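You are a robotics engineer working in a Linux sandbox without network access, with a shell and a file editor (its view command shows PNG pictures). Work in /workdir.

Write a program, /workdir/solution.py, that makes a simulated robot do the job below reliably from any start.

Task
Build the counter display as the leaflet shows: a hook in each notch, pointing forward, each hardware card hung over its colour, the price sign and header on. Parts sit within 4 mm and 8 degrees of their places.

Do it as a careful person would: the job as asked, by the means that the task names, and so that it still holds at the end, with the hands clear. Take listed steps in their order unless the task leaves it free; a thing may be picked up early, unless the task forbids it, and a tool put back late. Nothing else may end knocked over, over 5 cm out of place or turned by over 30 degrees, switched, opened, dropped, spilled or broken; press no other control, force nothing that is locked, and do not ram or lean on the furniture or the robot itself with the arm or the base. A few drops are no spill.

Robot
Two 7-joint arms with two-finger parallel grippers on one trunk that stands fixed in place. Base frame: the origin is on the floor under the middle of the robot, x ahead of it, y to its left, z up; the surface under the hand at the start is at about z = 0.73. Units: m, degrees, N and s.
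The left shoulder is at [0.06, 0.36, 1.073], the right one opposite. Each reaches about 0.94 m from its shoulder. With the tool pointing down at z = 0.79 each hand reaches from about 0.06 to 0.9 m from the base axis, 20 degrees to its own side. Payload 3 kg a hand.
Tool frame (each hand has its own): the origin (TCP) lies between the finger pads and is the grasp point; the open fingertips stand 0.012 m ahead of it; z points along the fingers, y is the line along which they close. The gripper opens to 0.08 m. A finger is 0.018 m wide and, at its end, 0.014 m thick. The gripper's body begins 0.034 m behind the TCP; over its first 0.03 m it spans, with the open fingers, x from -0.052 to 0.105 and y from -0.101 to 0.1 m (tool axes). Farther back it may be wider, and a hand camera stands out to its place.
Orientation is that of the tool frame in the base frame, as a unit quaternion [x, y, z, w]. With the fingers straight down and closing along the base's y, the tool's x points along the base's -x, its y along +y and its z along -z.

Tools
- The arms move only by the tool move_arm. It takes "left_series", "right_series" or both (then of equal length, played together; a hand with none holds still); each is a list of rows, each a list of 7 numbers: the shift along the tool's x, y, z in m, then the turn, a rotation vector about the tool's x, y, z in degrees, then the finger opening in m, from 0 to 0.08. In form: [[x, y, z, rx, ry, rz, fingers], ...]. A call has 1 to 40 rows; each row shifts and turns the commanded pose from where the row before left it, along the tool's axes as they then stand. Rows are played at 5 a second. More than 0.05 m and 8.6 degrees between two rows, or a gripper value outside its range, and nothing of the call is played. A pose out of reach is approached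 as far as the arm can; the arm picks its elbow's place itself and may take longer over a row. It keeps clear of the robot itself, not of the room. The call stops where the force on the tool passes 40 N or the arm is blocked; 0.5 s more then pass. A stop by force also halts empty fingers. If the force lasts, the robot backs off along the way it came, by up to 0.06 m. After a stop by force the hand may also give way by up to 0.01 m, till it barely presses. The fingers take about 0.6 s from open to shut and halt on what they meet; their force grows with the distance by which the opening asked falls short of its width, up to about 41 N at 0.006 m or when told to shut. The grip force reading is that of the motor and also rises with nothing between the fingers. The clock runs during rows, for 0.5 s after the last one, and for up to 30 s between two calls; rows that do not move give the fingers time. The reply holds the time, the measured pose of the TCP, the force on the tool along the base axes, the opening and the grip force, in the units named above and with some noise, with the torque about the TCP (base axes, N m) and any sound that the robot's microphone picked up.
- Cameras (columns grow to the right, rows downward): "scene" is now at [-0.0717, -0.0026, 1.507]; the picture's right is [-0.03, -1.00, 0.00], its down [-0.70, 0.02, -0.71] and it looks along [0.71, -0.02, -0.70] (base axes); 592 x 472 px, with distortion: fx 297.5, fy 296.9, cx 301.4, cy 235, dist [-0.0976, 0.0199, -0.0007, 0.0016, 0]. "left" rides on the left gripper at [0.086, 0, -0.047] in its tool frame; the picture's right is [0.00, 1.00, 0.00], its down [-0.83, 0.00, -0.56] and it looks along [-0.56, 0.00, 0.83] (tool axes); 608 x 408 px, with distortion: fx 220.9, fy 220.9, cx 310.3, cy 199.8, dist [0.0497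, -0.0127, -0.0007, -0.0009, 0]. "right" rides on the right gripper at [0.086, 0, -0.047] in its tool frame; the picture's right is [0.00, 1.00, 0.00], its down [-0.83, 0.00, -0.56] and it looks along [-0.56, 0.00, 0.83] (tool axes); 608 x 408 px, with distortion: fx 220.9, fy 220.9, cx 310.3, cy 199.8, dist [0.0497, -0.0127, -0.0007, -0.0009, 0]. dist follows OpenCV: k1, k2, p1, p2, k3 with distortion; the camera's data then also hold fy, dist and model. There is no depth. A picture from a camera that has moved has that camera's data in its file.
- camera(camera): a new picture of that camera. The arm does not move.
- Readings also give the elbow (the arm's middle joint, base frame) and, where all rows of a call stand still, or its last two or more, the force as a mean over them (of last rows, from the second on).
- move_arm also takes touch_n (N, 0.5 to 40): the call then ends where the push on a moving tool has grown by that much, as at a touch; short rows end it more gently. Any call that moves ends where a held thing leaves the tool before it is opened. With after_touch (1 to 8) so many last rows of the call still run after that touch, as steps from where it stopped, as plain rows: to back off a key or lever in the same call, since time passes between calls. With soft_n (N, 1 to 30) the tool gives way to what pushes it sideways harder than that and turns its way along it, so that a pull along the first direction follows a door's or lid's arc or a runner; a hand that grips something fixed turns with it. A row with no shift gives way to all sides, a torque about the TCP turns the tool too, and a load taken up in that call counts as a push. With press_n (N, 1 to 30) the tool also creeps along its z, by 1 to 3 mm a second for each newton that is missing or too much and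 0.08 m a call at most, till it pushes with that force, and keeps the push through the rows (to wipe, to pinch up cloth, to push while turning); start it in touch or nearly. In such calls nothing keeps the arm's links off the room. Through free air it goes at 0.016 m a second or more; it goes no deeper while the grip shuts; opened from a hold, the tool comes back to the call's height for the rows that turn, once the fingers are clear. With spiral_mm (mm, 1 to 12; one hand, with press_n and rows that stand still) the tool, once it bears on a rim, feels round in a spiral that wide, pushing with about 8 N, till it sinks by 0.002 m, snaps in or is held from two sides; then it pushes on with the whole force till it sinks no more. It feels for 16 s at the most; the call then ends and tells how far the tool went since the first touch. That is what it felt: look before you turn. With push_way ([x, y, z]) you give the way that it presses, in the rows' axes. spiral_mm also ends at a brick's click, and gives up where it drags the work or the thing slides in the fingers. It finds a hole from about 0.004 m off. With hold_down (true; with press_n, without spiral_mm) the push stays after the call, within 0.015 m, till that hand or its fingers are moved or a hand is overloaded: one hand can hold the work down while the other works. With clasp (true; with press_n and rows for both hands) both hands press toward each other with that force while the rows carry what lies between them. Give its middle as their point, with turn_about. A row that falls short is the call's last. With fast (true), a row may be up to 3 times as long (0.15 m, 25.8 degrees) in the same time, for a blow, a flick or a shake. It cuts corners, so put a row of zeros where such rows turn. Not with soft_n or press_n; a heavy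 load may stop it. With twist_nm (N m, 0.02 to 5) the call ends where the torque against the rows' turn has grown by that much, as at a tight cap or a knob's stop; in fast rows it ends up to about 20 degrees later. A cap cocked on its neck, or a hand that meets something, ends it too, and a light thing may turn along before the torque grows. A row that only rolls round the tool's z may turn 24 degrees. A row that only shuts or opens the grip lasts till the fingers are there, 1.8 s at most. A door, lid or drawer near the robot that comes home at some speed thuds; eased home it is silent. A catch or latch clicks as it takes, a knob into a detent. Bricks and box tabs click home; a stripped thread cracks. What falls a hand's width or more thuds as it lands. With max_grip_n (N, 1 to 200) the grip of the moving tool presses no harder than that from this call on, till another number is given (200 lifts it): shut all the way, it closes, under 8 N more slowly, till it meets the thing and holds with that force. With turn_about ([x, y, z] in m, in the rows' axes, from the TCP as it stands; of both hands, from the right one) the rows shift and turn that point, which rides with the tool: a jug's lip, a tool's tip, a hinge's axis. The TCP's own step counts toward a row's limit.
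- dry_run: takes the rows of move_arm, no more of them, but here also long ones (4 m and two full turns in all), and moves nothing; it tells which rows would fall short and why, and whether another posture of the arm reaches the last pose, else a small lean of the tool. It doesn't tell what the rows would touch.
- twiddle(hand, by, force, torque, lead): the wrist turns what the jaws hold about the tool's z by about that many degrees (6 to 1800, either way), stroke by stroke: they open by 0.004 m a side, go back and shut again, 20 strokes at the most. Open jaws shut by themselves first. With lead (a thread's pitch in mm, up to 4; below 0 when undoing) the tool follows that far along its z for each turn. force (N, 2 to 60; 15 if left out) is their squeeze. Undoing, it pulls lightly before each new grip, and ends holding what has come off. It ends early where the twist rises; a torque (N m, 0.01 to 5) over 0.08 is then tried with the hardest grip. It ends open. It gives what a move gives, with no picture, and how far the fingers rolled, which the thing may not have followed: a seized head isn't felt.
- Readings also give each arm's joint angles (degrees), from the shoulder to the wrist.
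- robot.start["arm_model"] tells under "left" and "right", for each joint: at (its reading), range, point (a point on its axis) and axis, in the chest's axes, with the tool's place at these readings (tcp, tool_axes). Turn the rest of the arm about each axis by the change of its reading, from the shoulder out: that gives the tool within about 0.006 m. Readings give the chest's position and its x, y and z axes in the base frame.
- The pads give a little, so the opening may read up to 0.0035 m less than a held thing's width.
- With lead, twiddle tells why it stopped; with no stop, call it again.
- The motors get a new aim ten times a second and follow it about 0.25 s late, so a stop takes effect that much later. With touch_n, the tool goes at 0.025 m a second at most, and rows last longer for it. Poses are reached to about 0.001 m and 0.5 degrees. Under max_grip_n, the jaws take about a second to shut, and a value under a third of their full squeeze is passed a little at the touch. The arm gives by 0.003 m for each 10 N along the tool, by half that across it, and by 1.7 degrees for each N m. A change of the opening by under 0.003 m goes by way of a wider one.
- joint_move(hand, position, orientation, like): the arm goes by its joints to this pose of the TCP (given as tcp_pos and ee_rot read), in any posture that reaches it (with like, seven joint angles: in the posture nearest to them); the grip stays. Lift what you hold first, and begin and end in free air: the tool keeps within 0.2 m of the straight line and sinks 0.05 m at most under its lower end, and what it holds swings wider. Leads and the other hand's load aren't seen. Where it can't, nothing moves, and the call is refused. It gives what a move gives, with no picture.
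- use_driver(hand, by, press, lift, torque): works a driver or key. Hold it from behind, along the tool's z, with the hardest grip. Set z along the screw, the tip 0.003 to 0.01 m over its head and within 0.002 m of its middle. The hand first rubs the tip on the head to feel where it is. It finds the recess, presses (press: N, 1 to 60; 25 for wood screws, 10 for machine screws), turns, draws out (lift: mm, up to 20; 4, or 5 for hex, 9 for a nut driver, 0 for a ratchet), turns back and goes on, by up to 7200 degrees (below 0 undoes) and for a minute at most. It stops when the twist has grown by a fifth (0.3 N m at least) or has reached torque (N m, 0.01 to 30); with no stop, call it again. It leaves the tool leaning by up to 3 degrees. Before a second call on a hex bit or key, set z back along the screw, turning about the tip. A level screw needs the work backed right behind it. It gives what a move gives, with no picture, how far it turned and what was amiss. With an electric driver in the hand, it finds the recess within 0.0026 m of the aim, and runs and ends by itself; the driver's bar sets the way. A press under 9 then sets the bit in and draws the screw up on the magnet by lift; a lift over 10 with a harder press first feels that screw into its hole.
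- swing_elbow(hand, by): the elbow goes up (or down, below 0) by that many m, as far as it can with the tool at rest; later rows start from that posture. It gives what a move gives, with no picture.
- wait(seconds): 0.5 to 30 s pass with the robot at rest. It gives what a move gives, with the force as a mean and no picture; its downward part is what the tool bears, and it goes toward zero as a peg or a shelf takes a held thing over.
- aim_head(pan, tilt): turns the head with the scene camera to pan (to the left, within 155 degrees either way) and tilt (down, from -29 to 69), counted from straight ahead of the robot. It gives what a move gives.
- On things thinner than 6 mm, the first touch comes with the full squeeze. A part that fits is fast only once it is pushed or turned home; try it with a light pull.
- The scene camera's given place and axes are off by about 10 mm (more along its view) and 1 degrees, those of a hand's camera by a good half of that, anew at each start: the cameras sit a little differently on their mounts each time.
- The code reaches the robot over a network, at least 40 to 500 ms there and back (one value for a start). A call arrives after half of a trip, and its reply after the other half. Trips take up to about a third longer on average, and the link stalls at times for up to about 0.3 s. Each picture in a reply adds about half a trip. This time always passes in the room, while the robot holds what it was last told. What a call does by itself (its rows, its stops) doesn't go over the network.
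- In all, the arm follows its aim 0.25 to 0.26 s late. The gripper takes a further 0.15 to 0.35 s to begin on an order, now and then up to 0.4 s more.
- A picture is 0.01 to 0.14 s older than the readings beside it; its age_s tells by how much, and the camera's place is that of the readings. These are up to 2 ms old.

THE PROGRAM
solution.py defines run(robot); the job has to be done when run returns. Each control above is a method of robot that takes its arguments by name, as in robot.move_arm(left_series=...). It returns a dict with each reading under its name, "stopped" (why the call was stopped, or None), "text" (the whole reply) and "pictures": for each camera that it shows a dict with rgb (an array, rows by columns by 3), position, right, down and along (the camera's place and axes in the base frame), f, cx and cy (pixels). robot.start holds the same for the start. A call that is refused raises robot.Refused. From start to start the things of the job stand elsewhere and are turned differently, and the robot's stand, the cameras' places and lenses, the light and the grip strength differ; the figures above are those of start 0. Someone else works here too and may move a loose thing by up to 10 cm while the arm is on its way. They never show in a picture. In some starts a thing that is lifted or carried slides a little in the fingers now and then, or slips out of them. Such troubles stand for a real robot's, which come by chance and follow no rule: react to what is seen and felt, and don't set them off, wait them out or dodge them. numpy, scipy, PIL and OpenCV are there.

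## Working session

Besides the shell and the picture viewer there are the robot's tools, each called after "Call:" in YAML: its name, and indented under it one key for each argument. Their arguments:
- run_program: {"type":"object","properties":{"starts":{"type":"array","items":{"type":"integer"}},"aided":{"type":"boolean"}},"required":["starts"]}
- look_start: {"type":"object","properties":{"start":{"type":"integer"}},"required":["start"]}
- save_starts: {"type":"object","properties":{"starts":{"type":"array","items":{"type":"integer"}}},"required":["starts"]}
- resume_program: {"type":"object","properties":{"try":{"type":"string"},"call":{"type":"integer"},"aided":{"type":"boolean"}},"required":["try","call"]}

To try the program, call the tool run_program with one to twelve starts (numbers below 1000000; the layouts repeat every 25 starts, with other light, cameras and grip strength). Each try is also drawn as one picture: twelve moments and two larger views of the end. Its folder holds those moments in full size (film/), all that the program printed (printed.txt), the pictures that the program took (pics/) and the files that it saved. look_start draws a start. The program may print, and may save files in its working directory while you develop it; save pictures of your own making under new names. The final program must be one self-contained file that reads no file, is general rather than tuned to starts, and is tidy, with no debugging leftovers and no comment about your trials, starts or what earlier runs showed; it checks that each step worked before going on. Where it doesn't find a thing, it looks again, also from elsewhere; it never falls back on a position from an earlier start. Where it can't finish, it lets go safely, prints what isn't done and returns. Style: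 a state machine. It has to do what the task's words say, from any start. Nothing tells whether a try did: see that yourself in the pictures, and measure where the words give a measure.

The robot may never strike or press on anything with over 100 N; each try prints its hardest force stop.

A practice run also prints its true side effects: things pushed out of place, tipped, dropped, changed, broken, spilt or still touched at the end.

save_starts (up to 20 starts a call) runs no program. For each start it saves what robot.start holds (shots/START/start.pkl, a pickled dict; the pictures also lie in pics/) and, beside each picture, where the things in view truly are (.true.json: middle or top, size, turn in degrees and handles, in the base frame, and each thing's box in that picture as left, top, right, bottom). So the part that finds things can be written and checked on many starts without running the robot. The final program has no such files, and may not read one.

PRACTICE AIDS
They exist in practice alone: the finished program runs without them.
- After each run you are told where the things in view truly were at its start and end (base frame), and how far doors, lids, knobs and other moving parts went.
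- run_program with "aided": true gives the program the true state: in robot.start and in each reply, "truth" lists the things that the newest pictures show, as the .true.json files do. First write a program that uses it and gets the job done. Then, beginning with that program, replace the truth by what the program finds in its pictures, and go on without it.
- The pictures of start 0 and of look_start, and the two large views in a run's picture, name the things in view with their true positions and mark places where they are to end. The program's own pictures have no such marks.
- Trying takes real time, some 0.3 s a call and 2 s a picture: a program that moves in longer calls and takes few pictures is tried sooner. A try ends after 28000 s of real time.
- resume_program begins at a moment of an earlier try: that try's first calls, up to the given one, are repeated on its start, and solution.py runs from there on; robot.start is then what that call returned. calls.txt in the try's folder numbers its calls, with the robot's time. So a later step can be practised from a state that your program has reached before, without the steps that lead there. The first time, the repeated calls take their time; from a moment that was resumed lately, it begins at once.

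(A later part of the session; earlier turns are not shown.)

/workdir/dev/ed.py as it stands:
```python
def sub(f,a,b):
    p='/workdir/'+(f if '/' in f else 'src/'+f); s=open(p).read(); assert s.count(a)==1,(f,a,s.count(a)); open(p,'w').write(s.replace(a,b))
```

```bash
cd /workdir/dev; cat mock.py | head -150; cat /tmp/m0.txt
```

```text
"""kinematic mock robot for shaking out logic errors: python mock.py LAYOUT [trouble rate] [seed]"""
import os,sys,json,pickle,copy
sys.path.insert(0,'/workdir/dev')
import tracer
from tracer import *
def truth(s):
    out={}
    for c in ['scene','left','right']:
        for t in json.load(open(f'/workdir/shots/{s}/pics/000_{c}.true.json'))['things']: out[t['name'],tuple(t['centre'])]=t
    return list(out.values())
COL=np.array([(90,90,90)]+[np.mean(PALETTE[p],0) for p in list(Paint)[1:-1]]+[(60,60,62)],np.float32)
class Mock:
    class Refused(Exception): pass
    def __init__(s,n,rate,seed):
        s.start=pickle.load(open(f'/workdir/shots/{n}/start.pkl','rb')); s.w=w=World(); s.rate=rate; s.rnd=np.random.default_rng(seed)
        w.board,w.leaflet.pose,ps=pickle.load(open('/workdir/dev/lay%d.pkl'%n,'rb')); w.plinth=w.board
        for p,T in zip(w.parts,ps): p.pose=T
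        rig=Rig(s,w); s.ch={a.side:a.chain for a in rig.arms}; s.q={a.side:a.posture for a in rig.arms}; s.wd={h:0.08 for h in s.q}
        s.aim={h:s.tool(h) for h in s.q}; s.load={h:None for h in s.q}; s.t=0; s.lens={}
        s.mount={a.side:inv(a.pose)@given_pose(s.start['pictures'][a.side]) for a in rig.arms}
        for c,p in s.start['pictures'].items():
            L=s.lens[c]=Lens(p); px=np.stack(np.meshgrid(np.arange(L.width*1.5),np.arange(L.height*1.5)),-1); px=(px+0.5)/1.5-0.5
            L.grid=np.ascontiguousarray(L.rays(px).T.reshape(3,*px.shape[:2]),np.float32); L.focus=L.focus*3; L.centre=(L.centre+0.5)*3
    def tool(s,h): return s.ch[h].tool(s.q[h][None])[0]
    def reply(s,stopped=None):
        r=dict(t=s.t,stopped=stopped,text='',pictures={})
        for h in s.q:
            T=s.tool(h); r.update({h+'_tcp_pos':T[:3,3].tolist(),h+'_ee_rot':Rotation.from_matrix(T[:3,:3]).as_quat().tolist(),h+'_joint angles':np.degrees(s.q[h]).tolist(),h+'_grip_width':s.wd[h],h+'_ft_force':[0,0,0],h+'_ft_torque':[0,0,0]})
        return r
    def aim_head(s,pan,tilt): return s.reply()
    def carry(s,h):
        if s.load[h]: s.load[h][0].pose=s.tool(h)@s.load[h][1]
    def obst(s,p):
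        o=s.w.obstacles(p)
        if p and p.kind is CARD: o=o.only(o.paints!=Paint.STEEL)
        if p and p.kind is CROSSBAR and abs(p.pose[0,3]-0.81)<0.003 : o=o.only(~((o.paints==Paint.BROWN)&(o.poses[:,2,3]>0.9)))
        if p and p.kind is HEADER: o=o.only(~((o.paints==Paint.BROWN)&(o.poses[:,2,3]>0.9)))
        return o
    def depth(s,h,wd=None):
        p=s.load[h] and s.load[h][0]; d=hand_boxes(wd or s.wd[h]).grown(-0.0005).gaps(s.tool(h)[None],s.w.obstacles(p),0.01)[0]
        return min(d,p.shape.solid.gaps(p.pose[None],s.obst(p),0.01)[0]) if p else d
    def drop(s,p):
        if p.kind is CARD:
            for pl in s.w.places:
                if pl.kind is CARD and within(p.miss(s.w.board@pl.home),0.008,15): p.pose=moved(p.pose,Z*((s.w.board@pl.home)[2,3]-p.pose[2,3])); return
        P=np.array([moved(p.pose,-z*Z) for z in np.arange(0,0.4,0.0003)]); g=p.shape.solid.gaps(P,s.obst(p),0.001); k=(g<min(g[0],0)-0.0004).argmax()
        if k>50:
            print('   MOCK: fell',p.name,k*0.3)
            for _ in range(200):
                T=moved(turn(Z,s.rnd.uniform(0,360))@(p.kind.stable or p.kind.rests[1:])[0],[*(p.middle[:2]+s.rnd.normal(0,0.04,2)),0.74])
                if p.shape.solid.gaps(T[None],s.w.things(p),0.01)[0]>0.002 and p.shape.solid.gaps(T[None],s.w.ground(),0.01)[0]<0.001: p.pose=T; return
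        p.pose=P[max(k-1,0)]
        if p.middle[2]<0.77 and p.kind in(HOOK,CARD):
            F=Finder(s.w,p,[]); p.pose=F.lowered(F.straightened(p.pose))
    def joint_move(s,hand,position,orientation,like):
        T=pose(position,Rotation.from_quat(orientation).as_matrix()); q,ok=s.ch[hand].solve(T,np.radians([like])); q0=s.q[hand]; d0=min(s.depth(hand),0)
        if not ok[0]: q=np.radians([like])
        for k,qq in enumerate(np.linspace(q0,q[0],12)):
            s.q[hand]=qq; s.carry(hand); s.aim[hand]=s.tool(hand)
            if s.depth(hand)<d0-0.001: print('   MOCK: HIT in joint move',s.depth(hand)); break
            if k==6 and s.load[hand] and s.rnd.random()<s.rate:
                p,G=s.load[hand]
                if s.rnd.random()<0.3: print('   MOCK: slip',p.name); s.load[hand]=None; s.wd[hand]=0; s.drop(p); return s.reply('slipped')
                v=np.r_[s.rnd.normal(0,0.003,3)*(1,0,0.5),0,s.rnd.normal(0,0.1),0]; s.load[hand]=(p,twist(v)@G); print('   MOCK: slide',p.name,v*U)
        s.t+=3
        if not s.load[hand] and s.rnd.random()<s.rate/2:
            for p in s.w.parts:
                if np.linalg.norm(p.middle-T[:3,3])<0.09 and p.middle[2]<0.765 and p.kind in(HOOK,CARD,CROSSBAR):
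                    N=moved(p.pose,[*s.rnd.uniform(-0.05,0.05,2),0])
                    if p.shape.solid.gaps(N[None],s.w.things(p),0.01)[0]>0.002 and abs(p.shape.solid.gaps(N[None],s.w.ground(),0.01)[0])<0.001: p.pose=N; print('   MOCK: moved',p.name); break
        return s.reply()
    def move_arm(s,touch_n=None,**k):
        h='left' if 'left_series' in k else 'right'; rows=k[h+'_series']; assert 1<=len(rows)<=40; s.t+=0.5
        for r in rows:
            assert np.linalg.norm(r[:3])<=0.05 and np.linalg.norm(r[3:6])<=8.6 and 0<=r[6]<=0.08,r
            d0=min(s.depth(h),0); q0=s.q[h]; s.t+=0.2
            aim=s.aim[h]@twist(np.r_[r[:3],np.radians(r[3:6])]); s.q[h]=s.ch[h].solve(aim,q0[None])[0][0]; s.carry(h)
            if s.depth(h)<min(d0-0.0001,-0.0008):
                s.q[h]=q0; s.carry(h); s.aim[h]=s.tool(h); return s.reply('changed by as much' if touch_n else 'force')
            s.aim[h]=aim
            if s.load[h] and r[6]>s.wd[h]: p=s.load[h][0]; s.load[h]=None; s.drop(p)
            if not s.load[h]:
                if r[6]==0 and s.wd[h]>0:
                    T=s.tool(h); best=None
                    for p in s.w.parts:
                        g=p.kind.grips; L=inv(p.pose)@T
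                        d=np.linalg.norm(g.poses[:,:3,3]-L[:3,3],axis=1)+0.01*np.abs(g.poses[:,:3,:3]-L[:3,:3]).max((1,2))
                        for tw in p.kind.twins[1:0]: pass
                        if d.min()<0.012 and (not best or d.min()<best[0]): best=(d.min(),p,g.only([d.argmin()]))
                    if best:
                        _,p,g=best; v=untwist(inv(g.poses[0])@inv(p.pose)@T)*(1,0,1,0,1,0); s.load[h]=(p,inv(g.poses[0]@twist(v))); s.wd[h]=g.widths[0]-0.0005; s.carry(h); continue
                s.wd[h]=r[6]
        return s.reply()
    def camera(s,camera):
        p=dict(s.start['pictures'][camera]); p.pop('tag',None); b=s.w.drawn()
        for h in s.q:
            b+=(finger_boxes(s.wd[h]) if h==camera else hand_boxes(s.wd[h])).carried(s.tool(h))
        if camera!='scene':
            C=s.tool(camera)@s.mount[camera]; p.update(position=C[:3,3],right=C[:3,0],down=C[:3,1],along=C[:3,2])
        v=View.__new__(View); v.given=given_pose(p); v.lens=L=s.lens[camera]; d,paints=v.render(b)
        d=np.minimum(d,3); P=(L.grid*d).transpose(1,2,0); n=unit(cross(np.diff(P,axis=0,append=P[-1:]),np.diff(P,axis=1,append=P[:,-1:])))@v.given[:3,:3].T
        im=COL[paints]*(0.8+0.3*np.abs(n[...,2:])-0.15*np.abs(n[...,:1])); im=cv2.GaussianBlur(np.float32(im),(0,0),0.8)
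        p['rgb']=np.uint8(np.clip(cv2.resize(im,(L.width,L.height),interpolation=cv2.INTER_AREA)+s.rnd.normal(0,1.5,(L.height,L.width,1)),0,255))
        r=s.reply(); r['pictures']={camera:p}; r['truth']=[dict(name=q.name,centre=q.middle.tolist(),yaw=0,tilt=round(angle(q.pose[:3,2],Z))) for q in s.w.parts]; return r
if __name__=='__main__':
    n=int(sys.argv[1]); rate=float((sys.argv[2:] or [0])[0]); seed=int((sys.argv[3:] or [0])[0])
    d='/workdir/runs/mock%d_%d'%(n,seed); shutil.rmtree(d,ignore_errors=True); os.makedirs(d); os.chdir(d); sys.stdout=open('printed.txt','w',1); sys.stderr=sys.stdout
    tracer.OPT.update(troubles=99,seconds=9999); m=Mock(n,rate,seed); tracer.run(m)
    m.w.take_stock(); print('TRUE:',[p.name for p in m.w.places if not p.part] or 'all in place')
```

```bash
cd /workdir/dev; cat tracer.py; cat sm.sh
```

```text
"""Dev wrapper: logs states, fits and truth; dumps cases and checkpoints."""
import os
for k in ('OMP_NUM_THREADS','OPENBLAS_NUM_THREADS'): os.environ[k]='1'
import sys,time,pickle,re,gzip,traceback,resource,shutil
import whole as W
from whole import *
cv2.setNumThreads(1)
np.set_printoptions(precision=1,suppress=True,linewidth=200)
U=np.array([1000]*3+[57.3]*3)
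class Bot:
    def __init__(s,robot): s.r=robot; s.start=robot.start; s.Refused=robot.Refused; s.calls=0; s.pics=0; s.truth=None; s.t=0; s.out=open('moves.txt','w'); os.makedirs('img',exist_ok=True)
    def __getattr__(s,name):
        if name.startswith('__'): raise AttributeError(name)
        def call(**k):
            s.calls+=1; cpu=time.process_time()-getattr(s,'cpu',0); t0=getattr(s,'now',0)
            try:
                r=getattr(s.r,name)(**k); s.cpu=time.process_time(); s.now=r.get('t',t0)
                if name=='joint_move':
                    dq=np.abs(np.array(B.rig.readings[k['hand']+'_joint angles'])-k['like']).max(); ex=r['t']-t0-min(cpu,30)-0.85-0.0225*dq
                    if ex>1.35: print('   ! slow joint_move #%d dq %.0f extra %.1f cpu %.1f w %.0f'%(s.calls,dq,ex,cpu,1000*r[k['hand']+'_grip_width']),flush=True)
            except s.Refused as e:
                print('   REFUSED',s.calls,name,str(e)[:120],file=s.out,flush=True); raise
            if name=='camera':
                s.pics+=1; s.truth=(r.get('truth') or [])+([t for t in s.truth or [] if t not in (r.get('truth') or [])] if getattr(s,'last',-9)==s.calls-1 else []); s.last=s.calls
                for c,p in r['pictures'].items():
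                    p['tag']=(s.calls,c); cv2.imwrite('img/%04d_%s.png'%p['tag'],np.ascontiguousarray(p['rgb'][...,2::-1]),[cv2.IMWRITE_PNG_COMPRESSION,1])
            else:
                s.t=r['t']; h=k.get('hand') or ('left' if 'left_series' in k else 'right')
                snd=[l for l in r['text'].split('\n') if 'heard' in l.lower()]
                rows=k.get(h+'_series')
                print(s.calls,'t%.0f'%s.t,name,h,len(rows) if rows else '',np.array(r[h+'_tcp_pos'])*1000,'F',r[h+'_ft_force'],r[h+'_ft_torque'],'w %.1f'%(1000*r[h+'_grip_width']),(r['stopped'] or '')[:70],snd or '',file=s.out,flush=True)
                if snd or r['stopped'] and 'changed by as much' not in r['stopped']: print('   ! call',s.calls,name,(r['stopped'] or '')[:100],snd,flush=True)
            return r
        return call
BOT=None
import json
OPT=json.load(open('/workdir/dev/opts.json'))
_view=View.__init__
def view_init(s,picture,*a,**k): _view(s,picture,*a,**k); s.tag=picture.get('tag')
View.__init__=view_init
def view_state(s): return dict(png=cv2.imencode('.png',s.rgb,[cv2.IMWRITE_PNG_COMPRESSION,1])[1] if KEEP else None,given=s.given,lens=s.lens,blockers=s.blockers,play=s.play,tag=s.tag,dir=getattr(s,'dir',os.getcwd()),balance=getattr(s,'balance',None))
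KEEP=False
class Saver(pickle.Pickler):
    def persistent_id(s,o):
        if isinstance(o,Bot): return ('bot',)
        if isinstance(o,Kind) and o.name!='leaflet': return ('kind',o.name)
        if isinstance(o,Shape):
            for n,sh in SHAPES.items():
                if sh is o: return ('shape',n)
            return ('card',int(o.opaque.paints[0]))
        if isinstance(o,View): return ('view',view_state(o))
        if isinstance(o,np.ndarray) and o.dtype==np.float32 and o.ndim==3 and o.size>1e5: return ('grid',)
        if isinstance(o,dict) and 'pictures' in o: return ('dict',{k:v for k,v in o.items() if k!='pictures'})
KINDS={k.name:k for k in (POST,PRICE,CROSSBAR,HEADER,HOOK,CARD)}
SHAPES={**{n:k.shape for n,k in KINDS.items()},'plinth':PLINTH,'leaflet':LEAFLET}
import functools
cards=functools.cache(lambda c:card_shape(Paint(c)))
def picture_of(st):
    return cv2.imread('%s/img/%04d_%s.png'%(st['dir'],*st['tag']))[...,::-1]
class Loader(pickle.Unpickler):
    bot=None
    def persistent_load(s,p):
        if p[0]=='bot': return s.bot
        if p[0]=='kind': return KINDS[p[1]]
        if p[0]=='shape': return SHAPES[p[1]]
        if p[0]=='card': return cards(p[1])
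        if p[0]=='grid': return None
        if p[0]=='dict': return p[1]
        st=p[1]; v=View.__new__(View); v.rgb=np.ascontiguousarray(picture_of(st)); v.given,v.lens,v.blockers,v.tag,v.dir=st['given'],st['lens'],st['blockers'],st['tag'],st['dir']
        v.tone=cv2.GaussianBlur((np.float32(v.rgb)/255)**1.6,(0,0),0.5); v.costs=None; v.play=st.get('play',1.0); v.blockers.paints[v.blockers.paints==0]=Paint.ROBOT; s.views.append(v); return v
def load(path,bot=None):
    L=Loader(gzip.open(path,'rb')); L.bot=bot; L.views=[]; d=L.load(); b=d['b']
    for l in b.eyes.lenses.values():
        px=np.stack(np.meshgrid(np.arange(0,l.width,2),np.arange(0,l.height,2)),-1)+0.5
        l.grid=np.ascontiguousarray(l.rays(px).T.reshape(3,*px.shape[:2]),np.float32)
    for v in L.views: v.weigh_colours(b.world.drawn())
    return d
def save(name,**d):
    with gzip.open(name,'wb',1) as f: Saver(f).dump(dict(b=B,truth=BOT.truth,**d))
def truth_of(part,truth):
    c=[t for t in truth or [] if all(w in t['name'] for w in part.name.split())]
    if not c or part.pose is None: return ''
    t=min(c,key=lambda t:np.linalg.norm(np.array(t['centre'])-part.middle))
    return 'err %s (yaw %s tilt %s)'%((part.middle-t['centre'])*1000,t['yaw'],t['tilt'])
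def where(w,part): return 'lost' if part.pose is None else str((apply(inv(w.board),part.middle)*1000).round().astype(int))
def lean(T):
    z=T[:3,2]; return 'tilt %.0f az %.0f cam %+.1f'%(np.degrees(np.arccos(-z[2])),np.degrees(np.arctan2(z[1],z[0])),T[2,0])
def wrap(cls,name,after,before=None):
    f=getattr(cls,name)
    def g(s,*a,**k):
        pre=before and before(s,*a,**k); r=f(s,*a,**k); after(s,r,pre,*a,**k); return r
    g.__name__=name; setattr(cls,name,g)
def stats(F,g,held=False): return 'none' if not g else 'trust %.1f g/a %.1f a %.0f e %.2f/%.0f d %.1f'%(F.trust(g),g.gain/max(g.area,1),g.area,g.edge_support/max(g.edge_length,1),g.edge_length,1000*g.doubt(F.shape.corners))
def install():
    def pre_follow(F,*poses):
        if len(F.sights)<=6: save('case%04d_follow_%s.pk'%(BOT.calls,F.part.name.replace(' ','_')),part=F.part,views=[s.view for s in F.sights],poses=poses)
    def post_follow(F,g,pre,*poses):
        if not g: print('    follow',F.part.name,'not in sight'); return
        T=F.part.pose; F.part.pose=g.pose; m=F.part.miss(T)
        if len(F.sights)<=3 or F.trust(g)<1 or m[0]>0.0015: print('    follow #%d'%BOT.calls,F.part.name,'%dv'%len(F.sights),stats(F,g),'moved %.1f %.1f'%(m[0]*1000,m[1]),truth_of(F.part,BOT.truth),flush=True)
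        F.part.pose=T
    wrap(Finder,'follow',post_follow,pre_follow)
    def pre_hand(F,tool,grip): save('case%04d_hand_%s.pk'%(BOT.calls,F.part.name.replace(' ','_')),part=F.part,views=[s.view for s in F.sights],tool=tool,grip=grip)
    def post_hand(F,g,pre,tool,grip):
        T=F.part.pose; F.part.pose=g.pose
        print('    hand #%d'%BOT.calls,'%dv'%len(F.sights),stats(F,g,True),'slid',untwist(inv(tool)@g.pose@inv(T)@tool)*U,truth_of(F.part,BOT.truth),flush=True); F.part.pose=T
    wrap(Finder,'in_hand',post_hand,pre_hand)
    def post_search(F,g,pre,seeds):
        T=F.part.pose; F.part.pose=g and g.pose
        if not g or F.trust(g)<1.2 or B.surveys>1 or B.leg: print('    search',F.part.name,len(F.sights),'views',stats(F,g),where(F.world,F.part),truth_of(F.part,BOT.truth),flush=True)
        F.part.pose=T
    wrap(Finder,'search',post_search)
    def post_gauge(E,r,pre,place,guesses):
        for part in guesses:
            S=E.world.seat(place); M=pose(part.shape.middle)
            print('    gauge %dv seat'%len(E.views),untwist(inv(E.world.board@place.home)@S)*U,'part-seat',untwist(inv(S@M)@part.like(S)@M)*U,'d %.1f'%(1000*guesses[part].doubt(part.shape.corners)),truth_of(part,BOT.truth),flush=True)
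    wrap(Eyes,'gauge',post_gauge)
    def post_watch(E,r,pre,arm,site,room):
        if arm.other.parked_now(): print('    NO OBSERVER',flush=True); return
        v=(arm.other.pose@E.mounts[arm.other])[:3,3]-arm.load.middle
        print('    observer dist %.0f elev %.0f az %.0f along-y %.2f'%(1000*np.linalg.norm(v),90-angle(v,Z),np.degrees(np.arctan2(v[1],v[0])),abs(unit(v)@arm.pose[:3,1])),flush=True)
    wrap(Eyes,'watch',post_watch)
    def errand(S,r,pre,place): B._due=place.name; r or print('NO ERRAND for',place.name,flush=True)
    wrap(Strategy,'errand',errand)
    def state(name):
        f=getattr(Builder,name)
        def g(b):
            save('state%04d_%s.pk'%(BOT.calls,name),state=name)
            if b.troubles>=OPT['troubles'] or os.path.exists('/workdir/dev/STOP') or time.time()-T0>OPT['seconds']: print('ABORT'); return State.DONE
            if name not in('choose','lift','release','route','grip','align','insert'): print('  %s #%d t=%.0f'%(name,BOT.calls,BOT.t),flush=True)
            r=f(b); w=b.world
            if name=='survey': print('  board',w.board[:3,3]*1000,'; '.join(p.name+where(w,p) for p in w.parts),flush=True)
            if name in('choose','route') and r in(State.APPROACH,State.CARRY):
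                l=b.leg; d=l.destination; key=(d.place,tuple(d.pose[:2,3].round(3)))
                if name=='choose' or key!=b._key:
                    print('%s %s %s%s w%.0f%s %s (%s) -> %s (%s) real %.0f cpu %.0f'%('LEG' if name=='choose' else '  RE-ROUTE',b._due+':',l.part.name,where(w,l.part),l.grip.widths[0]*1000,'' if l.grip.firm[0] else '~' if np.allclose(l.grip.takes,l.grip.poses) else '~~',l.arm.side,lean(l.part.pose@l.grip.takes[0]),d.place.name if d.place else (apply(inv(w.board)@d.pose,l.part.shape.middle)*1000).round(),lean(d.pose@l.grip.poses[0]),time.time()-T0,time.process_time()),flush=True)
                b._key=key
            return r
        g.__name__=name; setattr(Builder,name,g)
    for s in State:
        if s is not State.DONE: state(s.name.lower())
    _feel=Arm.feel
    def feel(a,*targets,**k):
        r=_feel(a,*targets,**k)
        if r: print('    touch #%d short'%BOT.calls,(a.pose[:3,3]-targets[-1][:3,3])*1000,'F',a.force,np.array(a.reading('ft_torque'))*100,flush=True)
        return r
    Arm.feel=feel
def run(robot):
    global BOT,B,T0
    T0=time.time(); BOT=Bot(robot); install(); shutil.copy(W.__file__,'whole_used.py'); state=State.SURVEY
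    if os.path.exists('/workdir/dev/resume.txt') and robot.start['t']>0:
        d=load(open('/workdir/dev/resume.txt').read().strip(),BOT); B=d['b']; state=State[d['state'].upper()]
    else: B=Builder(BOT)
    try: B.run(state)
    finally:
        print('end t=%.0f real %.0f cpu %.0f mem %.0f calls %d pics %d troubles %d'%(BOT.t,time.time()-T0,time.process_time(),resource.getrusage(0).ru_maxrss/1024,BOT.calls,BOT.pics,B.troubles))
#!/bin/sh
grep -v "^    gauge\|^    hand\|^    follow\|^  \(approach\|carry\|watch\|verify\|set_down\|board\)\|observer dist\|    touch" "$1/printed.txt" | sed 's/ (tilt \([0-9]*\) az \([-0-9]*\) cam [-+.0-9]*)/ <\1,\2>/g; s/ cpu [0-9]*$//' | cut -c1-${2:-170}
```

```bash
cd /workdir; cat runs/mock0_0/printed.txt | tail -20; ls runs; df -h /workdir | tail -1
```

```text
  File "/workdir/dev/whole.py", line 1586, in park
    self.travel(self.parked)
    ~~~~~~~~~~~^^^^^^^^^^^^^
  File "/workdir/dev/whole.py", line 1557, in travel
    self.follow(way)
    ~~~~~~~~~~~^^^^^
  File "/workdir/dev/whole.py", line 1550, in follow
    self.swing(stop)
    ~~~~~~~~~~^^^^^^
  File "/workdir/dev/whole.py", line 1568, in swing
    stopped = self.rig.ask("joint_move", hand=self.side, position=target[:3, 3].tolist(),
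                           orientation=Rotation.from_matrix(target[:3, :3]).as_quat().tolist(),
                           like=np.degrees(posture).tolist())
  File "/workdir/dev/whole.py", line 1416, in ask
    self.readings = getattr(self.robot, control)(**arguments)
                    ~~~~~~~~~~~~~~~~~~~~~~~~~~~~^^^^^^^^^^^^^
  File "/workdir/dev/tracer.py", line 15, in call
    s.calls+=1; cpu=time.process_time()-getattr(s,'cpu',0); t0=getattr(s,'now',0)
                    ~~~~~~~~~~~~~~~~~~~^~~~~~~~~~~~~~~~~~~
TypeError: unsupported operand type(s) for -: 'float' and 'function'
002_start1
004_start3
005_start1
005_start3
006_start1
006_start12
007_start1
007_start12
008_start25
008_start26
008_start27
009_start28
009_start29
009_start30
009_start31
009_start33
009_start35
009_start36
009_start38
009_start41
009_start44
009_start46
009_start48
010_start10
010_start19
011_start10
011_start19
012_start32
012_start43
012_start52
012_start54
012_start55
012_start66
012_start73
013_start55
014_start55
keep_bar_behind
mock0_0
mock10_4
mock13_3
mock18_0
/dev/vda        252G  5.3G   76G   7% /
```

```bash
cd /workdir/dev; python - <<'E'
from ed import sub
sub('/workdir/dev/tracer.py',"s.calls=0; s.pics=0;","s.calls=0; s.cpu=0; s.now=robot.start['t']; s.pics=0;")
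E
(time timeout 570 python mock.py 0 > /tmp/m0.txt 2>&1) 2>&1 | grep real & (time timeout 570 python mock.py 18 > /tmp/m18.txt 2>&1) 2>&1 | grep real; wait; cd ..; sh dev/sm.sh runs/mock0_0 | grep -v "slow joint" | tail -n 30; echo;  sh dev/sm.sh runs/mock18_0 | grep -v "slow joint" | tail -n 40
```

```text
real	0m0.844s
real	0m1.119s
  File "/workdir/dev/tracer.py", line 154, in run
    try: B.run(state)
         ~~~~~^^^^^^^
  File "/workdir/dev/whole.py", line 2352, in run
    state = getattr(self, state.name.lower())()
  File "/workdir/dev/tracer.py", line 131, in g
    r=f(b); w=b.world
  File "/workdir/dev/whole.py", line 2374, in survey
    arm.park()
    ~~~~~~~~^^
  File "/workdir/dev/whole.py", line 1586, in park
    self.travel(self.parked)
    ~~~~~~~~~~~^^^^^^^^^^^^^
  File "/workdir/dev/whole.py", line 1557, in travel
    self.follow(way)
    ~~~~~~~~~~~^^^^^
  File "/workdir/dev/whole.py", line 1550, in follow
    self.swing(stop)
    ~~~~~~~~~~^^^^^^
  File "/workdir/dev/whole.py", line 1568, in swing
    stopped = self.rig.ask("joint_move", hand=self.side, position=target[:3, 3].tolist(),
                           orientation=Rotation.from_matrix(target[:3, :3]).as_quat().tolist(),
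                           like=np.degrees(posture).tolist())
  File "/workdir/dev/whole.py", line 1416, in ask
    self.readings = getattr(self.robot, control)(**arguments)
                    ~~~~~~~~~~~~~~~~~~~~~~~~~~~~^^^^^^^^^^^^^
  File "/workdir/dev/tracer.py", line 15, in call
    s.calls+=1; cpu=time.process_time()-getattr(s,'cpu',0); t0=getattr(s,'now',0)
                    ~~~~~~~~~~~~~~~~~~~^~~~~~~~~~~~~~~~~~~
TypeError: unsupported operand type(s) for -: 'float' and 'function'

Traceback (most recent call last):
  File "/workdir/dev/mock.py", line 108, in <module>
    tracer.OPT.update(troubles=99,seconds=9999); m=Mock(n,rate,seed); tracer.run(m)
                                                   ~~~~^^^^^^^^^^^^^
  File "/workdir/dev/mock.py", line 16, in __init__
    w.board,w.leaflet.pose,ps=pickle.load(open('/workdir/dev/lay%d.pkl'%n,'rb')); w.plinth=w.board
                                          ~~~~^^^^^^^^^^^^^^^^^^^^^^^^^^^^^^^^^
FileNotFoundError: [Errno 2] No such file or directory: '/workdir/dev/lay18.pkl'Traceback (most recent call last):
  File "<stdin>", line 2, in <module>
  File "/workdir/dev/ed.py", line 2, in sub
    p='/workdir/'+(f if '/' in f else 'src/'+f); s=open(p).read(); assert s.count(a)==1,(f,a,s.count(a)); open(p,'w').write(s.replace(a,b))
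                                                   ~~~~^^^
FileNotFoundError: [Errno 2] No such file or directory: '/workdir//workdir/dev/tracer.py'
```

```bash
cd /workdir/dev; ls lay*.pkl; python - <<'E'
from ed import sub
sub('dev/tracer.py',"s.calls=0; s.pics=0;","s.calls=0; s.cpu=0; s.now=robot.start['t']; s.pics=0;")
E
(time timeout 570 python mock.py 0 > /tmp/m0.txt 2>&1) 2>&1 | grep real & (time timeout 570 python mock.py 10 0.1 4 > /tmp/m18.txt 2>&1) 2>&1 | grep real; wait; cd ..; sh dev/sm.sh runs/mock0_0 | grep -v "slow joint" | tail -n 30; echo;  sh dev/sm.sh runs/mock10_4 | grep -v "slow joint" | tail -n 40
```

```text
lay0.pkl
lay1.pkl
lay10.pkl
lay11.pkl
lay13.pkl
lay16.pkl
lay19.pkl
lay2.pkl
lay21.pkl
lay23.pkl
lay3.pkl
lay4.pkl
lay5.pkl
lay6.pkl
lay8.pkl
real	1m53.369s
real	2m28.319s
lift: the yellow card is caught on something
  recover #700 t=1022
LEG yellow card: yellow card[ -57 -363    6] w31 right <15,-95> -> yellow card <73,0> real 121
lift: the yellow card is caught on something
  recover #718 t=1047
LEG yellow card: yellow card[ -57 -363    6] w31 right <15,-95> -> yellow card <73,0> real 123
lift: the yellow card is caught on something
  recover #736 t=1073
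LEG yellow card: yellow card[ -56 -363    6] w31 right <15,-95> -> yellow card <73,0> real 124
lift: the yellow card is caught on something
  recover #754 t=1098
LEG yellow card: yellow card[ -57 -363    6] w31 right <15,-95> -> yellow card <73,0> real 126
lift: the yellow card is caught on something
  recover #772 t=1124
LEG yellow card: yellow card[ -56 -363    6] w31 right <15,-95> -> yellow card <73,0> real 127
lift: the yellow card is caught on something
  recover #790 t=1150
LEG yellow card: yellow card[ -57 -363    6] w31 right <15,-95> -> yellow card <73,0> real 129
lift: the yellow card is caught on something
  recover #808 t=1176
LEG blue card: blue card[ -21 -423    8] w31 right <15,-169> -> blue card <75,0> real 130
grip: the blue card is not free to be taken
  recover #821 t=1195
LEG blue card: blue card[ -21 -423    9] w31 right <14,-171> -> blue card <75,0> real 134
LEG green card: green card[ 130 -338    8] w31 right <0,1> -> green card <89,1> real 140
  inspect #895 t=1309
  finish #905 t=1327
Not done: yellow card, header
end t=1333 real 147 cpu 146 mem 394 calls 907 pics 299 troubles 25
TRUE: ['yellow card', 'header']

  survey #0 t=0
LEG right post: yellow card[ 155 -136    6] w44 right <15,4> -> [ -60. -225.    7.] <15,-0> real 38
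LEG right post: post[100 240  95] w12 left <60,1> -> right post <60,-0> real 41
LEG left post: post[ 99 320  95] w18 left <45,-1> -> left post <45,-0> real 45
LEG price sign: price sign[-100 -300   21] w4 right <15,90> -> price sign <15,90> real 49
LEG crossbar: crossbar[-60   0  20] w24 right <15,85> -> crossbar <15,90> real 53
  true_up #183 t=278
LEG hook over green: hook[-157  295   12] w21 right <15,-30> -> hook over green <15,88> real 61
LEG hook over blue: hook[-88 309  12] w16 left <30,76> -> hook over blue <30,-0> real 67
   MOCK: slide hook [ 1.4  0.  -1.7  0.  -1.6  0. ]
LEG hook over yellow: hook[-60 494   2] w21 left <30,151> -> hook over yellow <30,-90> real 72
LEG hook over red: hook[ 89 369  12] w21 left <15,-103> -> hook over red <15,-89> real 77
LEG red card: red card[ -79 -377    8] w46 right <15,24> -> red card <75,1> real 82
LEG yellow card: yellow card[ -60 -225    6] w31 right <15,-90> -> yellow card <75,0> real 87
LEG blue card: blue card[  41 -329    8] w31 right <15,-99> -> blue card <75,-1> real 93
   MOCK: slide blue card [-0.8 -0.  -0.8  0.   9.4  0. ]
LEG green card: green card[-157 -190    9] w46 left <15,-74> -> green card <76,2> real 99
   MOCK: moved green card
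LEG green card: green card[-164 -213    8] w46 left <15,-74> -> green card <76,2> real 100
LEG header: header[-119   29   33] w6 right <45,85> -> header <45,90> real 105
  true_up #472 t=702
  inspect #478 t=709
  finish #489 t=730
The display is built.
end t=733 real 112 cpu 111 mem 394 calls 490 pics 188 troubles 0
TRUE: all in place
```

```bash
cd /workdir; cat src/h_plan.py
```

```text
# ---------------------------------------------------------------- choosing grips and stations

SPOTS = np.array([shift(x, y) @ turn(Z, degrees) for x in np.arange(-0.15, 0.05, 0.015)
                  for y in np.arange(-0.4, 0.41, 0.025) for degrees in range(0, 360, 30)])


class Site:
    """Where a part is taken from or brought to; `way` lists the offsets by which it leaves that pose."""

    def __init__(self, T, way=(0.05 * Z,), place=None):
        self.pose, self.way, self.place = T, np.array(way, float), place

    def paths(self, grips):
        """Tool poses for each grip: drawn back, at the part, then along its way out."""
        at = self.pose @ grips
        return np.stack([at @ shift(z=-STANDOFF), at] + [moved(at, offset) for offset in self.way], 1)


def sites_at(world, place):
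    """The sites of a place, one for each way round that its part fits."""
    seat = world.seat(place) @ shift(z=place.drop)
    return [Site(seat @ twin, (place.way - place.drop * Z) @ seat[:3, :3].T, place) for twin in place.kind.twins]


def site_of(world, part):
    """A part's present site: it leaves upward, unless it is a card that hangs on a hook."""
    place = world.hanger(part)
    if not place:
        return Site(part.pose)
    seat, hole = world.seat(place), HOLE_Z / 1000 * Z
    way = apply(seat, place.way + hole) - apply(part.pose, hole)
    return Site(part.pose, [offset for offset in way if offset @ seat[:3, 0] < 0.002] or way[-1:])


class Leg:
    """One transfer by one arm: its grip, its destination and its postures there."""

    def __init__(self, part, arm, grip, destination, postures, score):
        self.part, self.arm, self.grip = part, arm, grip
        self.destination, self.postures, self.score = destination, postures, score


def families(grips):
    """A number for each way of facing the part and place along it."""
    keys = np.c_[np.round(grips.takes[:, :3, :3].reshape(-1, 9) * 20), np.round(grips.points / 0.03)]
    return np.unique(keys + 0.0, axis=0, return_inverse=True)[1].ravel()


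def distinct(grips, scores, most):
    """Indices of the best grips, with only one of each family."""
    order = np.argsort(-scores)[:np.isfinite(scores).sum()]
    return order[np.sort(np.unique(families(grips.only(order)), return_index=True)[1])][:most] if len(order) else order


class Planner:
    """Finds a grip that suits both ends of a transfer, if need be with the part set down between."""

    def __init__(self, rig, part, things=None):
        self.rig, self.world, self.part, self.kind = rig, rig.world, part, part.kind
        self.ground, self.things = self.world.ground(), self.world.things(part) if things is None else things
        self.obstacles = self.ground + self.things
        self.sources = functools.cache(self.sources)

    def rate(self, arm, grips, site):
        """How well each grip suits a site, before the arm's postures are known."""
        scores = arm.chain.ease(site.paths(grips.poses)).min(1)
        if site.place:
            scores[~grips.firm] = -np.inf
        live = np.flatnonzero(np.isfinite(scores))
        clear = grips.only(live).gaps(site.pose, self.ground, 0.002) > GRAZE
        scores[live[~clear]] = -np.inf
        live = live[clear]
        room = grips.only(live).gaps(site.pose, self.things, 0.005)
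        for offset, share in itertools.product(site.way, (0.3, 0.65, 1)):
            room = np.minimum(room, grips.only(live).gaps(moved(site.pose, share * offset), self.things, 0.005, 0))
        scores[live] += np.where(room > GRAZE, (room - 0.005) * 100, -np.inf)
        return scores

    def feasible(self, arm, grips, scores, site):
        """Indices of the rated grips that the arm has postures for, and their scores less the cost of these."""
        chosen = distinct(grips, scores, 60)
        if not len(chosen):
            return chosen, np.zeros(0)
        family = families(grips)
        costs = np.full(family.max() + 1, np.inf)
        costs[family[chosen]] = arm.reach(site.paths(grips.poses[chosen]), self.obstacles)[1]
        scores = scores - costs[family]
        return np.flatnonzero(np.isfinite(scores)), scores[np.isfinite(scores)]

    def askew(self):
        """Grips at a finer choice of leans, with the open fingers askew to the part, which may turn into line as they shut."""
        T, solid, grips = self.part.pose, self.kind.shape.solid, self.kind.grips
        grips = grips.only((np.abs((T @ grips.poses)[:, 2, 1]) < 0.7) & ((T @ grips.poses)[:, 2, 2] < 0.1))
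        found = grips.only([])
        for pitch, upright, degrees in itertools.product((0, -5, 5), (True, False), (0, -11, 11, -22, 22, -33, 33, -42, 42)):
            if not degrees and not upright:
                continue
            poses = grips.turned(grips.poses[:, :3, 1], pitch) @ grips.poses
            axes = T[2, :3] if upright else unit(np.cross(T[2, :3], poses[:, :3, 1]))
            skew = grips.but(poses=poses, takes=grips.turned(axes, degrees) @ poses, margins=grips.margins * 0.4,
                             merits=grips.merits - 1 - abs(degrees) / 20, firm=grips.firm & False)
            skew = skew.only(np.isfinite([arm.chain.ease(T @ skew.takes) for arm in self.rig.arms]).any(0))
            skew = skew.only(skew.taking().gaps(T, self.obstacles, 0.002, 0) > 0)
            for width in np.unique(skew.widths):
                these = skew.only(skew.widths == width)
                for pad in (0, 4):
                    these = these.only(finger_boxes(width - 0.005).only([pad]).gaps(these.takes, solid, 0.001) < -0.002)
                turned = T @ these.takes @ inv(these.poses)
                these = these.only((solid.gaps(turned, self.things, 0.001) > -0.002)
                                   & (self.world.sunk(self.kind.shape, turned) < 0.007))
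                for span in np.arange(width + 0.002, 0.073, 0.004):
                    these = these.but(spans=np.full(len(these), span))
                    clear = hand_boxes(span + 0.003, STANDOFF, 0.004).gaps(these.takes, solid, 0.001) > 0
                    found, these = found + these.only(clear), these.only(~clear)
        return found

    def pinned(self, things):
        """Whether one of the things lies on the part or hangs on its rod."""
        if self.world.hanger(self.part):
            return False
        solid = self.part.shape.solid
        poses = np.array([moved(self.part.pose, rise * Z) for rise in np.linspace(0, 0.05, 25)])
        gaps = solid.gaps(poses, things, 0.001)
        return gaps.min() < min(gaps[0], 0) - 0.0025 or solid.only(solid.paints == Paint.STEEL).gaps(poses[:1], things, 0)[0] < -0.007

    def sources(self, askew=False):
        """For each arm that holds the part or can take it: its grips and their scores."""
        for arm in self.rig.arms:
            if arm.load is self.part:
                return [(arm, arm.grip, np.zeros(1))]
        site, found = site_of(self.world, self.part), []
        if self.pinned(self.things):
            return []
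        grips = self.askew() if askew else self.kind.grips
        merits = grips.merits - 1.5 * sum(np.abs(grips.takes[:, :3, :3] - miss[:3, :3]).max((1, 2)) < 0.3
                                          for miss in self.part.misses)
        for arm in self.rig.arms:
            good, scores = self.feasible(arm, grips.taking(), self.rate(arm, grips.taking(), site) + merits, site)
            if len(good):
                found.append((arm, grips.only(good), scores))
        return found

    def any_sources(self):
        return self.sources(False) or self.sources(True)

    def endings(self, sites):
        """For each arm and each site, the grips with which it can bring the part there, and their scores."""
        grips, found = self.kind.grips, []
        for arm, site in itertools.product(self.rig.arms, sites):
            good, scores = self.feasible(arm, grips, self.rate(arm, grips, site) + grips.merits, site)
            if len(good):
                found.append((arm, grips.only(good), scores))
        return found

    def direct(self, sources, sites):
        """The best leg from the sources straight to one of the sites."""
        legs = []
        for (arm, grips, scores), site in itertools.product(sources, sites):
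            scores = scores + self.rate(arm, grips, site)
            chosen = distinct(grips, scores, 12)
            if len(chosen):
                bring, costs = arm.reach(site.paths(grips.poses[chosen]), self.obstacles)
                legs += [Leg(self.part, arm, grips.only([k]), site, postures, scores[k] - cost)
                         for k, postures, cost in zip(chosen, bring, costs) if np.isfinite(cost)]
        return max(legs, key=lambda leg: leg.score, default=None)

    def spots(self, shunned, rest):
        """Free places on the board to set the part down in one way, and their merits."""
        shape, board = self.kind.shape, self.world.board
        poses = SPOTS @ rest
        corners = poses[:, :2, :3] @ shape.corners.T + poses[:, :2, 3:]
        poses = board @ poses[(np.abs(corners).max(2) < BOARD.high[:2] - 0.006).all(1)]
        room = Boxes([pose(shape.middle)], [(shape.high - shape.low) / 2]).gaps(poses, self.things + shunned, 0.05)
        middles = poses[:, :3, :3] @ shape.middle + poses[:, :3, 3]
        merits = room * 15 - np.abs(middles[:, 1] - board[1, 3]) - np.linalg.norm(middles - self.part.middle, axis=1)
        return poses[room > 0.008], merits[room > 0.008]

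    def promise(self, options, poses):
        """A quick guess at how well the best of the grips suits each pose; all these rest in the same way."""
        best = np.full(len(poses), -np.inf)
        for arm, grips, scores in options if len(poses) else ():
            chosen = distinct(grips, np.where(grips.gaps(poses[0], self.ground, 0.002) > GRAZE, scores, -np.inf), 30)
            if len(chosen):
                best = np.maximum(best, (arm.chain.ease(poses[:, None] @ grips.poses[chosen]) + scores[chosen]).max(1))
        return best

    def by_stop(self, sources, endings, layings, stations, later, shunned):
        """A leg to a station, or to a spot on the board, from which one of the endings can take the part on.

        layings: pairs of a way to rest and the way in which the part is set down for it
        later: a planner for things as they will stand by then"""
        spots = [(poses, poses @ inv(rest) @ laid, merits)
                 for rest, laid in layings for poses, merits in [later.spots(self.things + shunned, rest)]]
        promise = np.concatenate([self.promise(sources, laid) + self.promise(endings, poses) for poses, laid, _ in spots])
        poses, laid, merits = map(np.concatenate, zip(*spots))
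        order = np.argsort(-(merits + promise))[:np.isfinite(promise).sum()]
        order = order[np.unique(np.geomspace(1, len(order), 200).astype(int)) - 1] if len(order) else order
        stops = [(site, site, 1) for site in stations] + [(Site(laid[k], [0.04 * Z]), Site(poses[k]), merits[k]) for k in order]
        found = []
        for end, start, merit in stops:
            suits = all(any(np.isfinite(planner.rate(arm, grips, site)).any() for arm, grips, _ in options)
                        for planner, options, site in ((later, endings, start), (self, sources, end)))
            first = suits and self.direct(sources, [end])
            second = first and later.direct(endings, [start])
            if second:
                first.score += second.score + merit
                found.append(first)
            if len(found) >= 8:
                break
        return max(found, key=lambda leg: leg.score, default=None)

    def aside(self, endings, stations=(), later=None, shunned=Boxes()):
        """A leg to a stop from which one of the endings can take the part on, or else any firm grip."""
        firm = self.kind.grips.only(self.kind.grips.firm)
        for takers, askew, layings in itertools.product((endings, [(arm, firm, firm.merits) for arm in self.rig.arms]), (False, True),
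                                                        ([(rest, rest) for rest in self.kind.stable], self.kind.tipped)):
            if takers and layings and self.sources(askew):
                leg = self.by_stop(self.sources(askew), takers, layings, stations, later or self, shunned)
                if leg:
                    return leg
        return None

    def onward(self, site):
        """A leg that brings the held part to the site; a spot on the board may be missed by a little in height."""
        sites = [site] if site.place else [Site(moved(site.pose, rise * Z), site.way) for rise in (0, 0.003, 0.006)]
        return next(filter(None, (self.direct(self.sources(), [site]) for site in sites)), None)

    def anywhere(self):
        """A leg that lays the held part on a free spot: in a stable way if the hand allows, or else tilted as it is now."""
        (arm, grip, _), = self.sources()
        stable = itertools.product((0, 0.003, 0.006, 0.012), self.kind.stable)
        for rise, rest in (*stable, *itertools.product((0, 0.01, 0.025), [self.kind.resting(self.part.pose[2, :3])])):
            poses, merits = self.spots(Boxes(), rest)
            poses = moved(poses, rise * Z)
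            merits = merits + arm.chain.ease(poses @ grip.poses[0]) - [gap(T, self.part.pose)[1] / 100 for T in poses]
            legs = (self.direct(self.sources(), [Site(T, [0.04 * Z])]) for T in poses[np.argsort(-merits)[:20]])
            leg = next(filter(None, legs), None)
            if leg:
                return leg
        return None

    def dragged(self):
        """A leg that only draws the part a little way toward the robot, with the shut fingertips pressed on it."""
        part, leans = self.part, list(itertools.product(range(0, 70, 10), range(0, 360, 20), range(0, 360, 90)))
        top = apply(part.pose, part.shape.corners)[:, 2].max()
        for degrees in (0, -30, 30, -60, 60, -90, 90):
            way = apply(turn(Z, degrees), -0.035 * self.world.board[:3, 0])
            if part.shape.solid.gaps(moved(part.pose, way + 0.003 * Z)[None], self.things, 0.001)[0] < 0:
                continue
            tip = inv(part.pose) @ shift(*(part.middle + 0.15 * way)[:2], top + 0.008)
            poses = np.array([tip @ turn(Z, heading) @ turn(Y, 180 - lean) @ turn(Z, roll) @ shift(z=-0.012)
                              for lean, heading, roll in leans])
            nought = np.zeros(len(poses))
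            tips = Grips(poses=poses, widths=nought, takes=poses, spans=nought, merits=nought, points=0 * poses[:, :3, 3],
                         firm=nought > 0, margins=nought + 0.015)
            leg = self.direct([(arm, tips, nought) for arm in self.rig.arms], [Site(part.pose, [way - 0.01 * Z])])
            if leg:
                return leg
        return None


class Strategy:
    """Decides which part to move next and where to: first those that the display would shut in, then the next in order.

    It answers with errands: a function that plans a leg from where the part is, and the leg that it gives now."""

    def __init__(self, rig):
        self.rig, self.world = rig, rig.world
        self.verdicts, self.slack = {}, 0.0

    def planner(self, part):
        """A planner for things as they stand; the hand may push loose parts aside by the slack."""
        loose = self.world.loose(part)
        small = [other for other in loose if other.kind in (HOOK, CARD)]
        return Planner(self.rig, part, sum((other.solid.grown(-self.slack) for other in small), self.world.things(part, *small)))

    def alone(self, part, filled=()):
        """A planner for the part with all loose parts gone and these places filled."""
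        built = [place.kind.shape.solid.carried(self.world.board @ place.home).grown(0.003) for place in filled if not place.part]
        return Planner(self.rig, part, sum(built, self.world.things(part, *self.world.loose())))

    def at_its_turn(self, part):
        places = self.world.places
        return self.alone(part, places[:max(k for k, place in enumerate(places) if place.takes(part))])

    def places_for(self, part):
        return [place for place in self.world.places if place.takes(part) and not place.part]

    def endangered(self, part):
        """Whether the part will be out of reach when its turn has come."""
        T, verdict = self.verdicts.get(part, (None, None))
        if T is None or part.miss(T)[0] > 0.003 or part.miss(T)[1] > 3:
            verdict = not self.at_its_turn(part).sources()
            self.verdicts[part] = part.pose, verdict
        return verdict

    def in_the_way(self, place, part):
        """The loose parts that lie where this one has to pass into the place."""
        poses = sites_at(self.world, place)[0].paths(np.eye(4)[None])[0, 1:]
        return [other for other in self.world.loose(part) if part.shape.solid.gaps(poses, other.solid, 0.002).min() < 0]

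    def send(self, part, place):
        """The next leg on a part's way to a place, if need be by way of a like place or of the board."""
        planner, sites = self.planner(part), sites_at(self.world, place)
        leg = planner.direct(planner.any_sources(), sites)
        endings = not leg and planner.any_sources() and planner.endings(sites)
        if endings:
            leg = planner.aside(endings, [site for other in self.places_for(part) if other is not place and part.kind is POST
                                          and not self.in_the_way(other, part) for site in sites_at(self.world, other)])
        return leg

    def clear(self, part, shunned=Boxes()):
        """The next leg on a part's way to a spot where it can be had at its turn."""
        planner, later = self.planner(part), self.at_its_turn(part)
        sites = [site for place in self.places_for(part)[:1] for site in sites_at(self.world, place)]
        return planner.any_sources() and planner.aside(later.endings(sites), (), later, shunned)

    def hindrances(self, part, T, options):
        """For a few of the grips on the part at T: the loose parts in the hand's way, and the room that it needs."""
        found = []
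        for _, grips, scores in options:
            for k in distinct(grips, scores, 30):
                hand = hand_boxes(grips.spans[k] + 2 * FINGER_SPARE, STANDOFF, 0.005).carried(T @ grips.takes[k])
                hand += hand.carried(shift(z=0.04))
                others = [other for other in self.world.loose(part) if hand.gaps(np.eye(4)[None], other.solid, 0.002)[0] < 0.001]
                found.append((len(others) - 0.1 * scores[k], others, hand))
        return [(others, hand) for _, others, hand in sorted(found, key=lambda option: option[0])]

    def unblock(self, part, hindrances, place, depth=2):
        """An errand that takes one of the hindrances out of the way; `place` is the one that is due."""
        tried = set()
        for others, hand in hindrances:
            for other in others:
                if other not in tried:
                    tried.add(other)
                    plans = [functools.partial(self.clear, other, hand.grown(0.01))]
                    if place.takes(other) and self.alone(part, [place]).any_sources():
                        plans.insert(0, functools.partial(self.send, other, place))
                    errand = first_of(plans) or depth and self.uncover(other, place, depth - 1)
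                    if errand:
                        return errand
        return None

    def uncover(self, part, place, depth=2):
        """An errand that helps the hand to get at the part."""
        planner = self.planner(part)
        lying_on = [other for other in self.world.loose(part) if planner.pinned(other.solid)]
        if lying_on:
            return self.unblock(part, [(lying_on, part.solid.grown(0.05))], place, depth)
        if not planner.any_sources():
            return self.unblock(part, self.hindrances(part, part.pose, self.alone(part).any_sources()), place, depth)
        return None

    def rescue(self, place):
        """An errand that gets a part away from where it would be out of reach later."""
        errands = (first_of([functools.partial(self.clear, part)]) or self.uncover(part, place)
                   for part in self.world.loose() if not place.takes(part) and self.endangered(part))
        return next(filter(None, errands), None)

    def fill(self, place):
        """An errand that brings a part nearer to the place."""
        later = self.world.places[self.world.places.index(place):]
        parts = self.world.loose() + [other.part for other in later if other.part and other.kind is POST]
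        parts = [part for part in parts if place.takes(part)]
        for part in parts:
            intruders = [other for other in self.in_the_way(place, part) if other not in parts]
            if intruders:
                return self.unblock(part, [(intruders, Boxes())], place)
        parts = [part for part in parts if not self.in_the_way(place, part)]
        errands = [first_of([functools.partial(self.send, part, place)]) for part in parts]
        if any(errands):
            return max(filter(None, errands), key=lambda errand: errand[1].score + 10 * (errand[1].destination.place is place))
        site = sites_at(self.world, place)[0]
        errands = (self.uncover(part, place)
                   or self.unblock(part, self.hindrances(part, site.pose, self.alone(part).endings([site])), place)
                   for part in parts)
        return next(filter(None, errands), None)

    def errand(self, place):
        """What to do next while this place is due."""
        for step in (self.rescue, self.fill):
            for self.slack in (0.0, 0.003, 0.007):
                errand = step(place)
                if errand:
                    return errand
        return None

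    def last_resort(self, place):
        """A leg that drags a part for this place away from where it lies and no grip suits it."""
        legs = (self.planner(part).dragged() for part in self.world.loose()
                if place.takes(part) and part.middle[2] < self.world.board[2, 3] + 0.04 and not self.planner(part).any_sources())
        return next(filter(None, legs), None)


def first_of(plans):
    """The first plan that yields a leg, and that leg."""
    for plan in plans:
        leg = plan()
        if leg:
            return plan, leg
    return None
```

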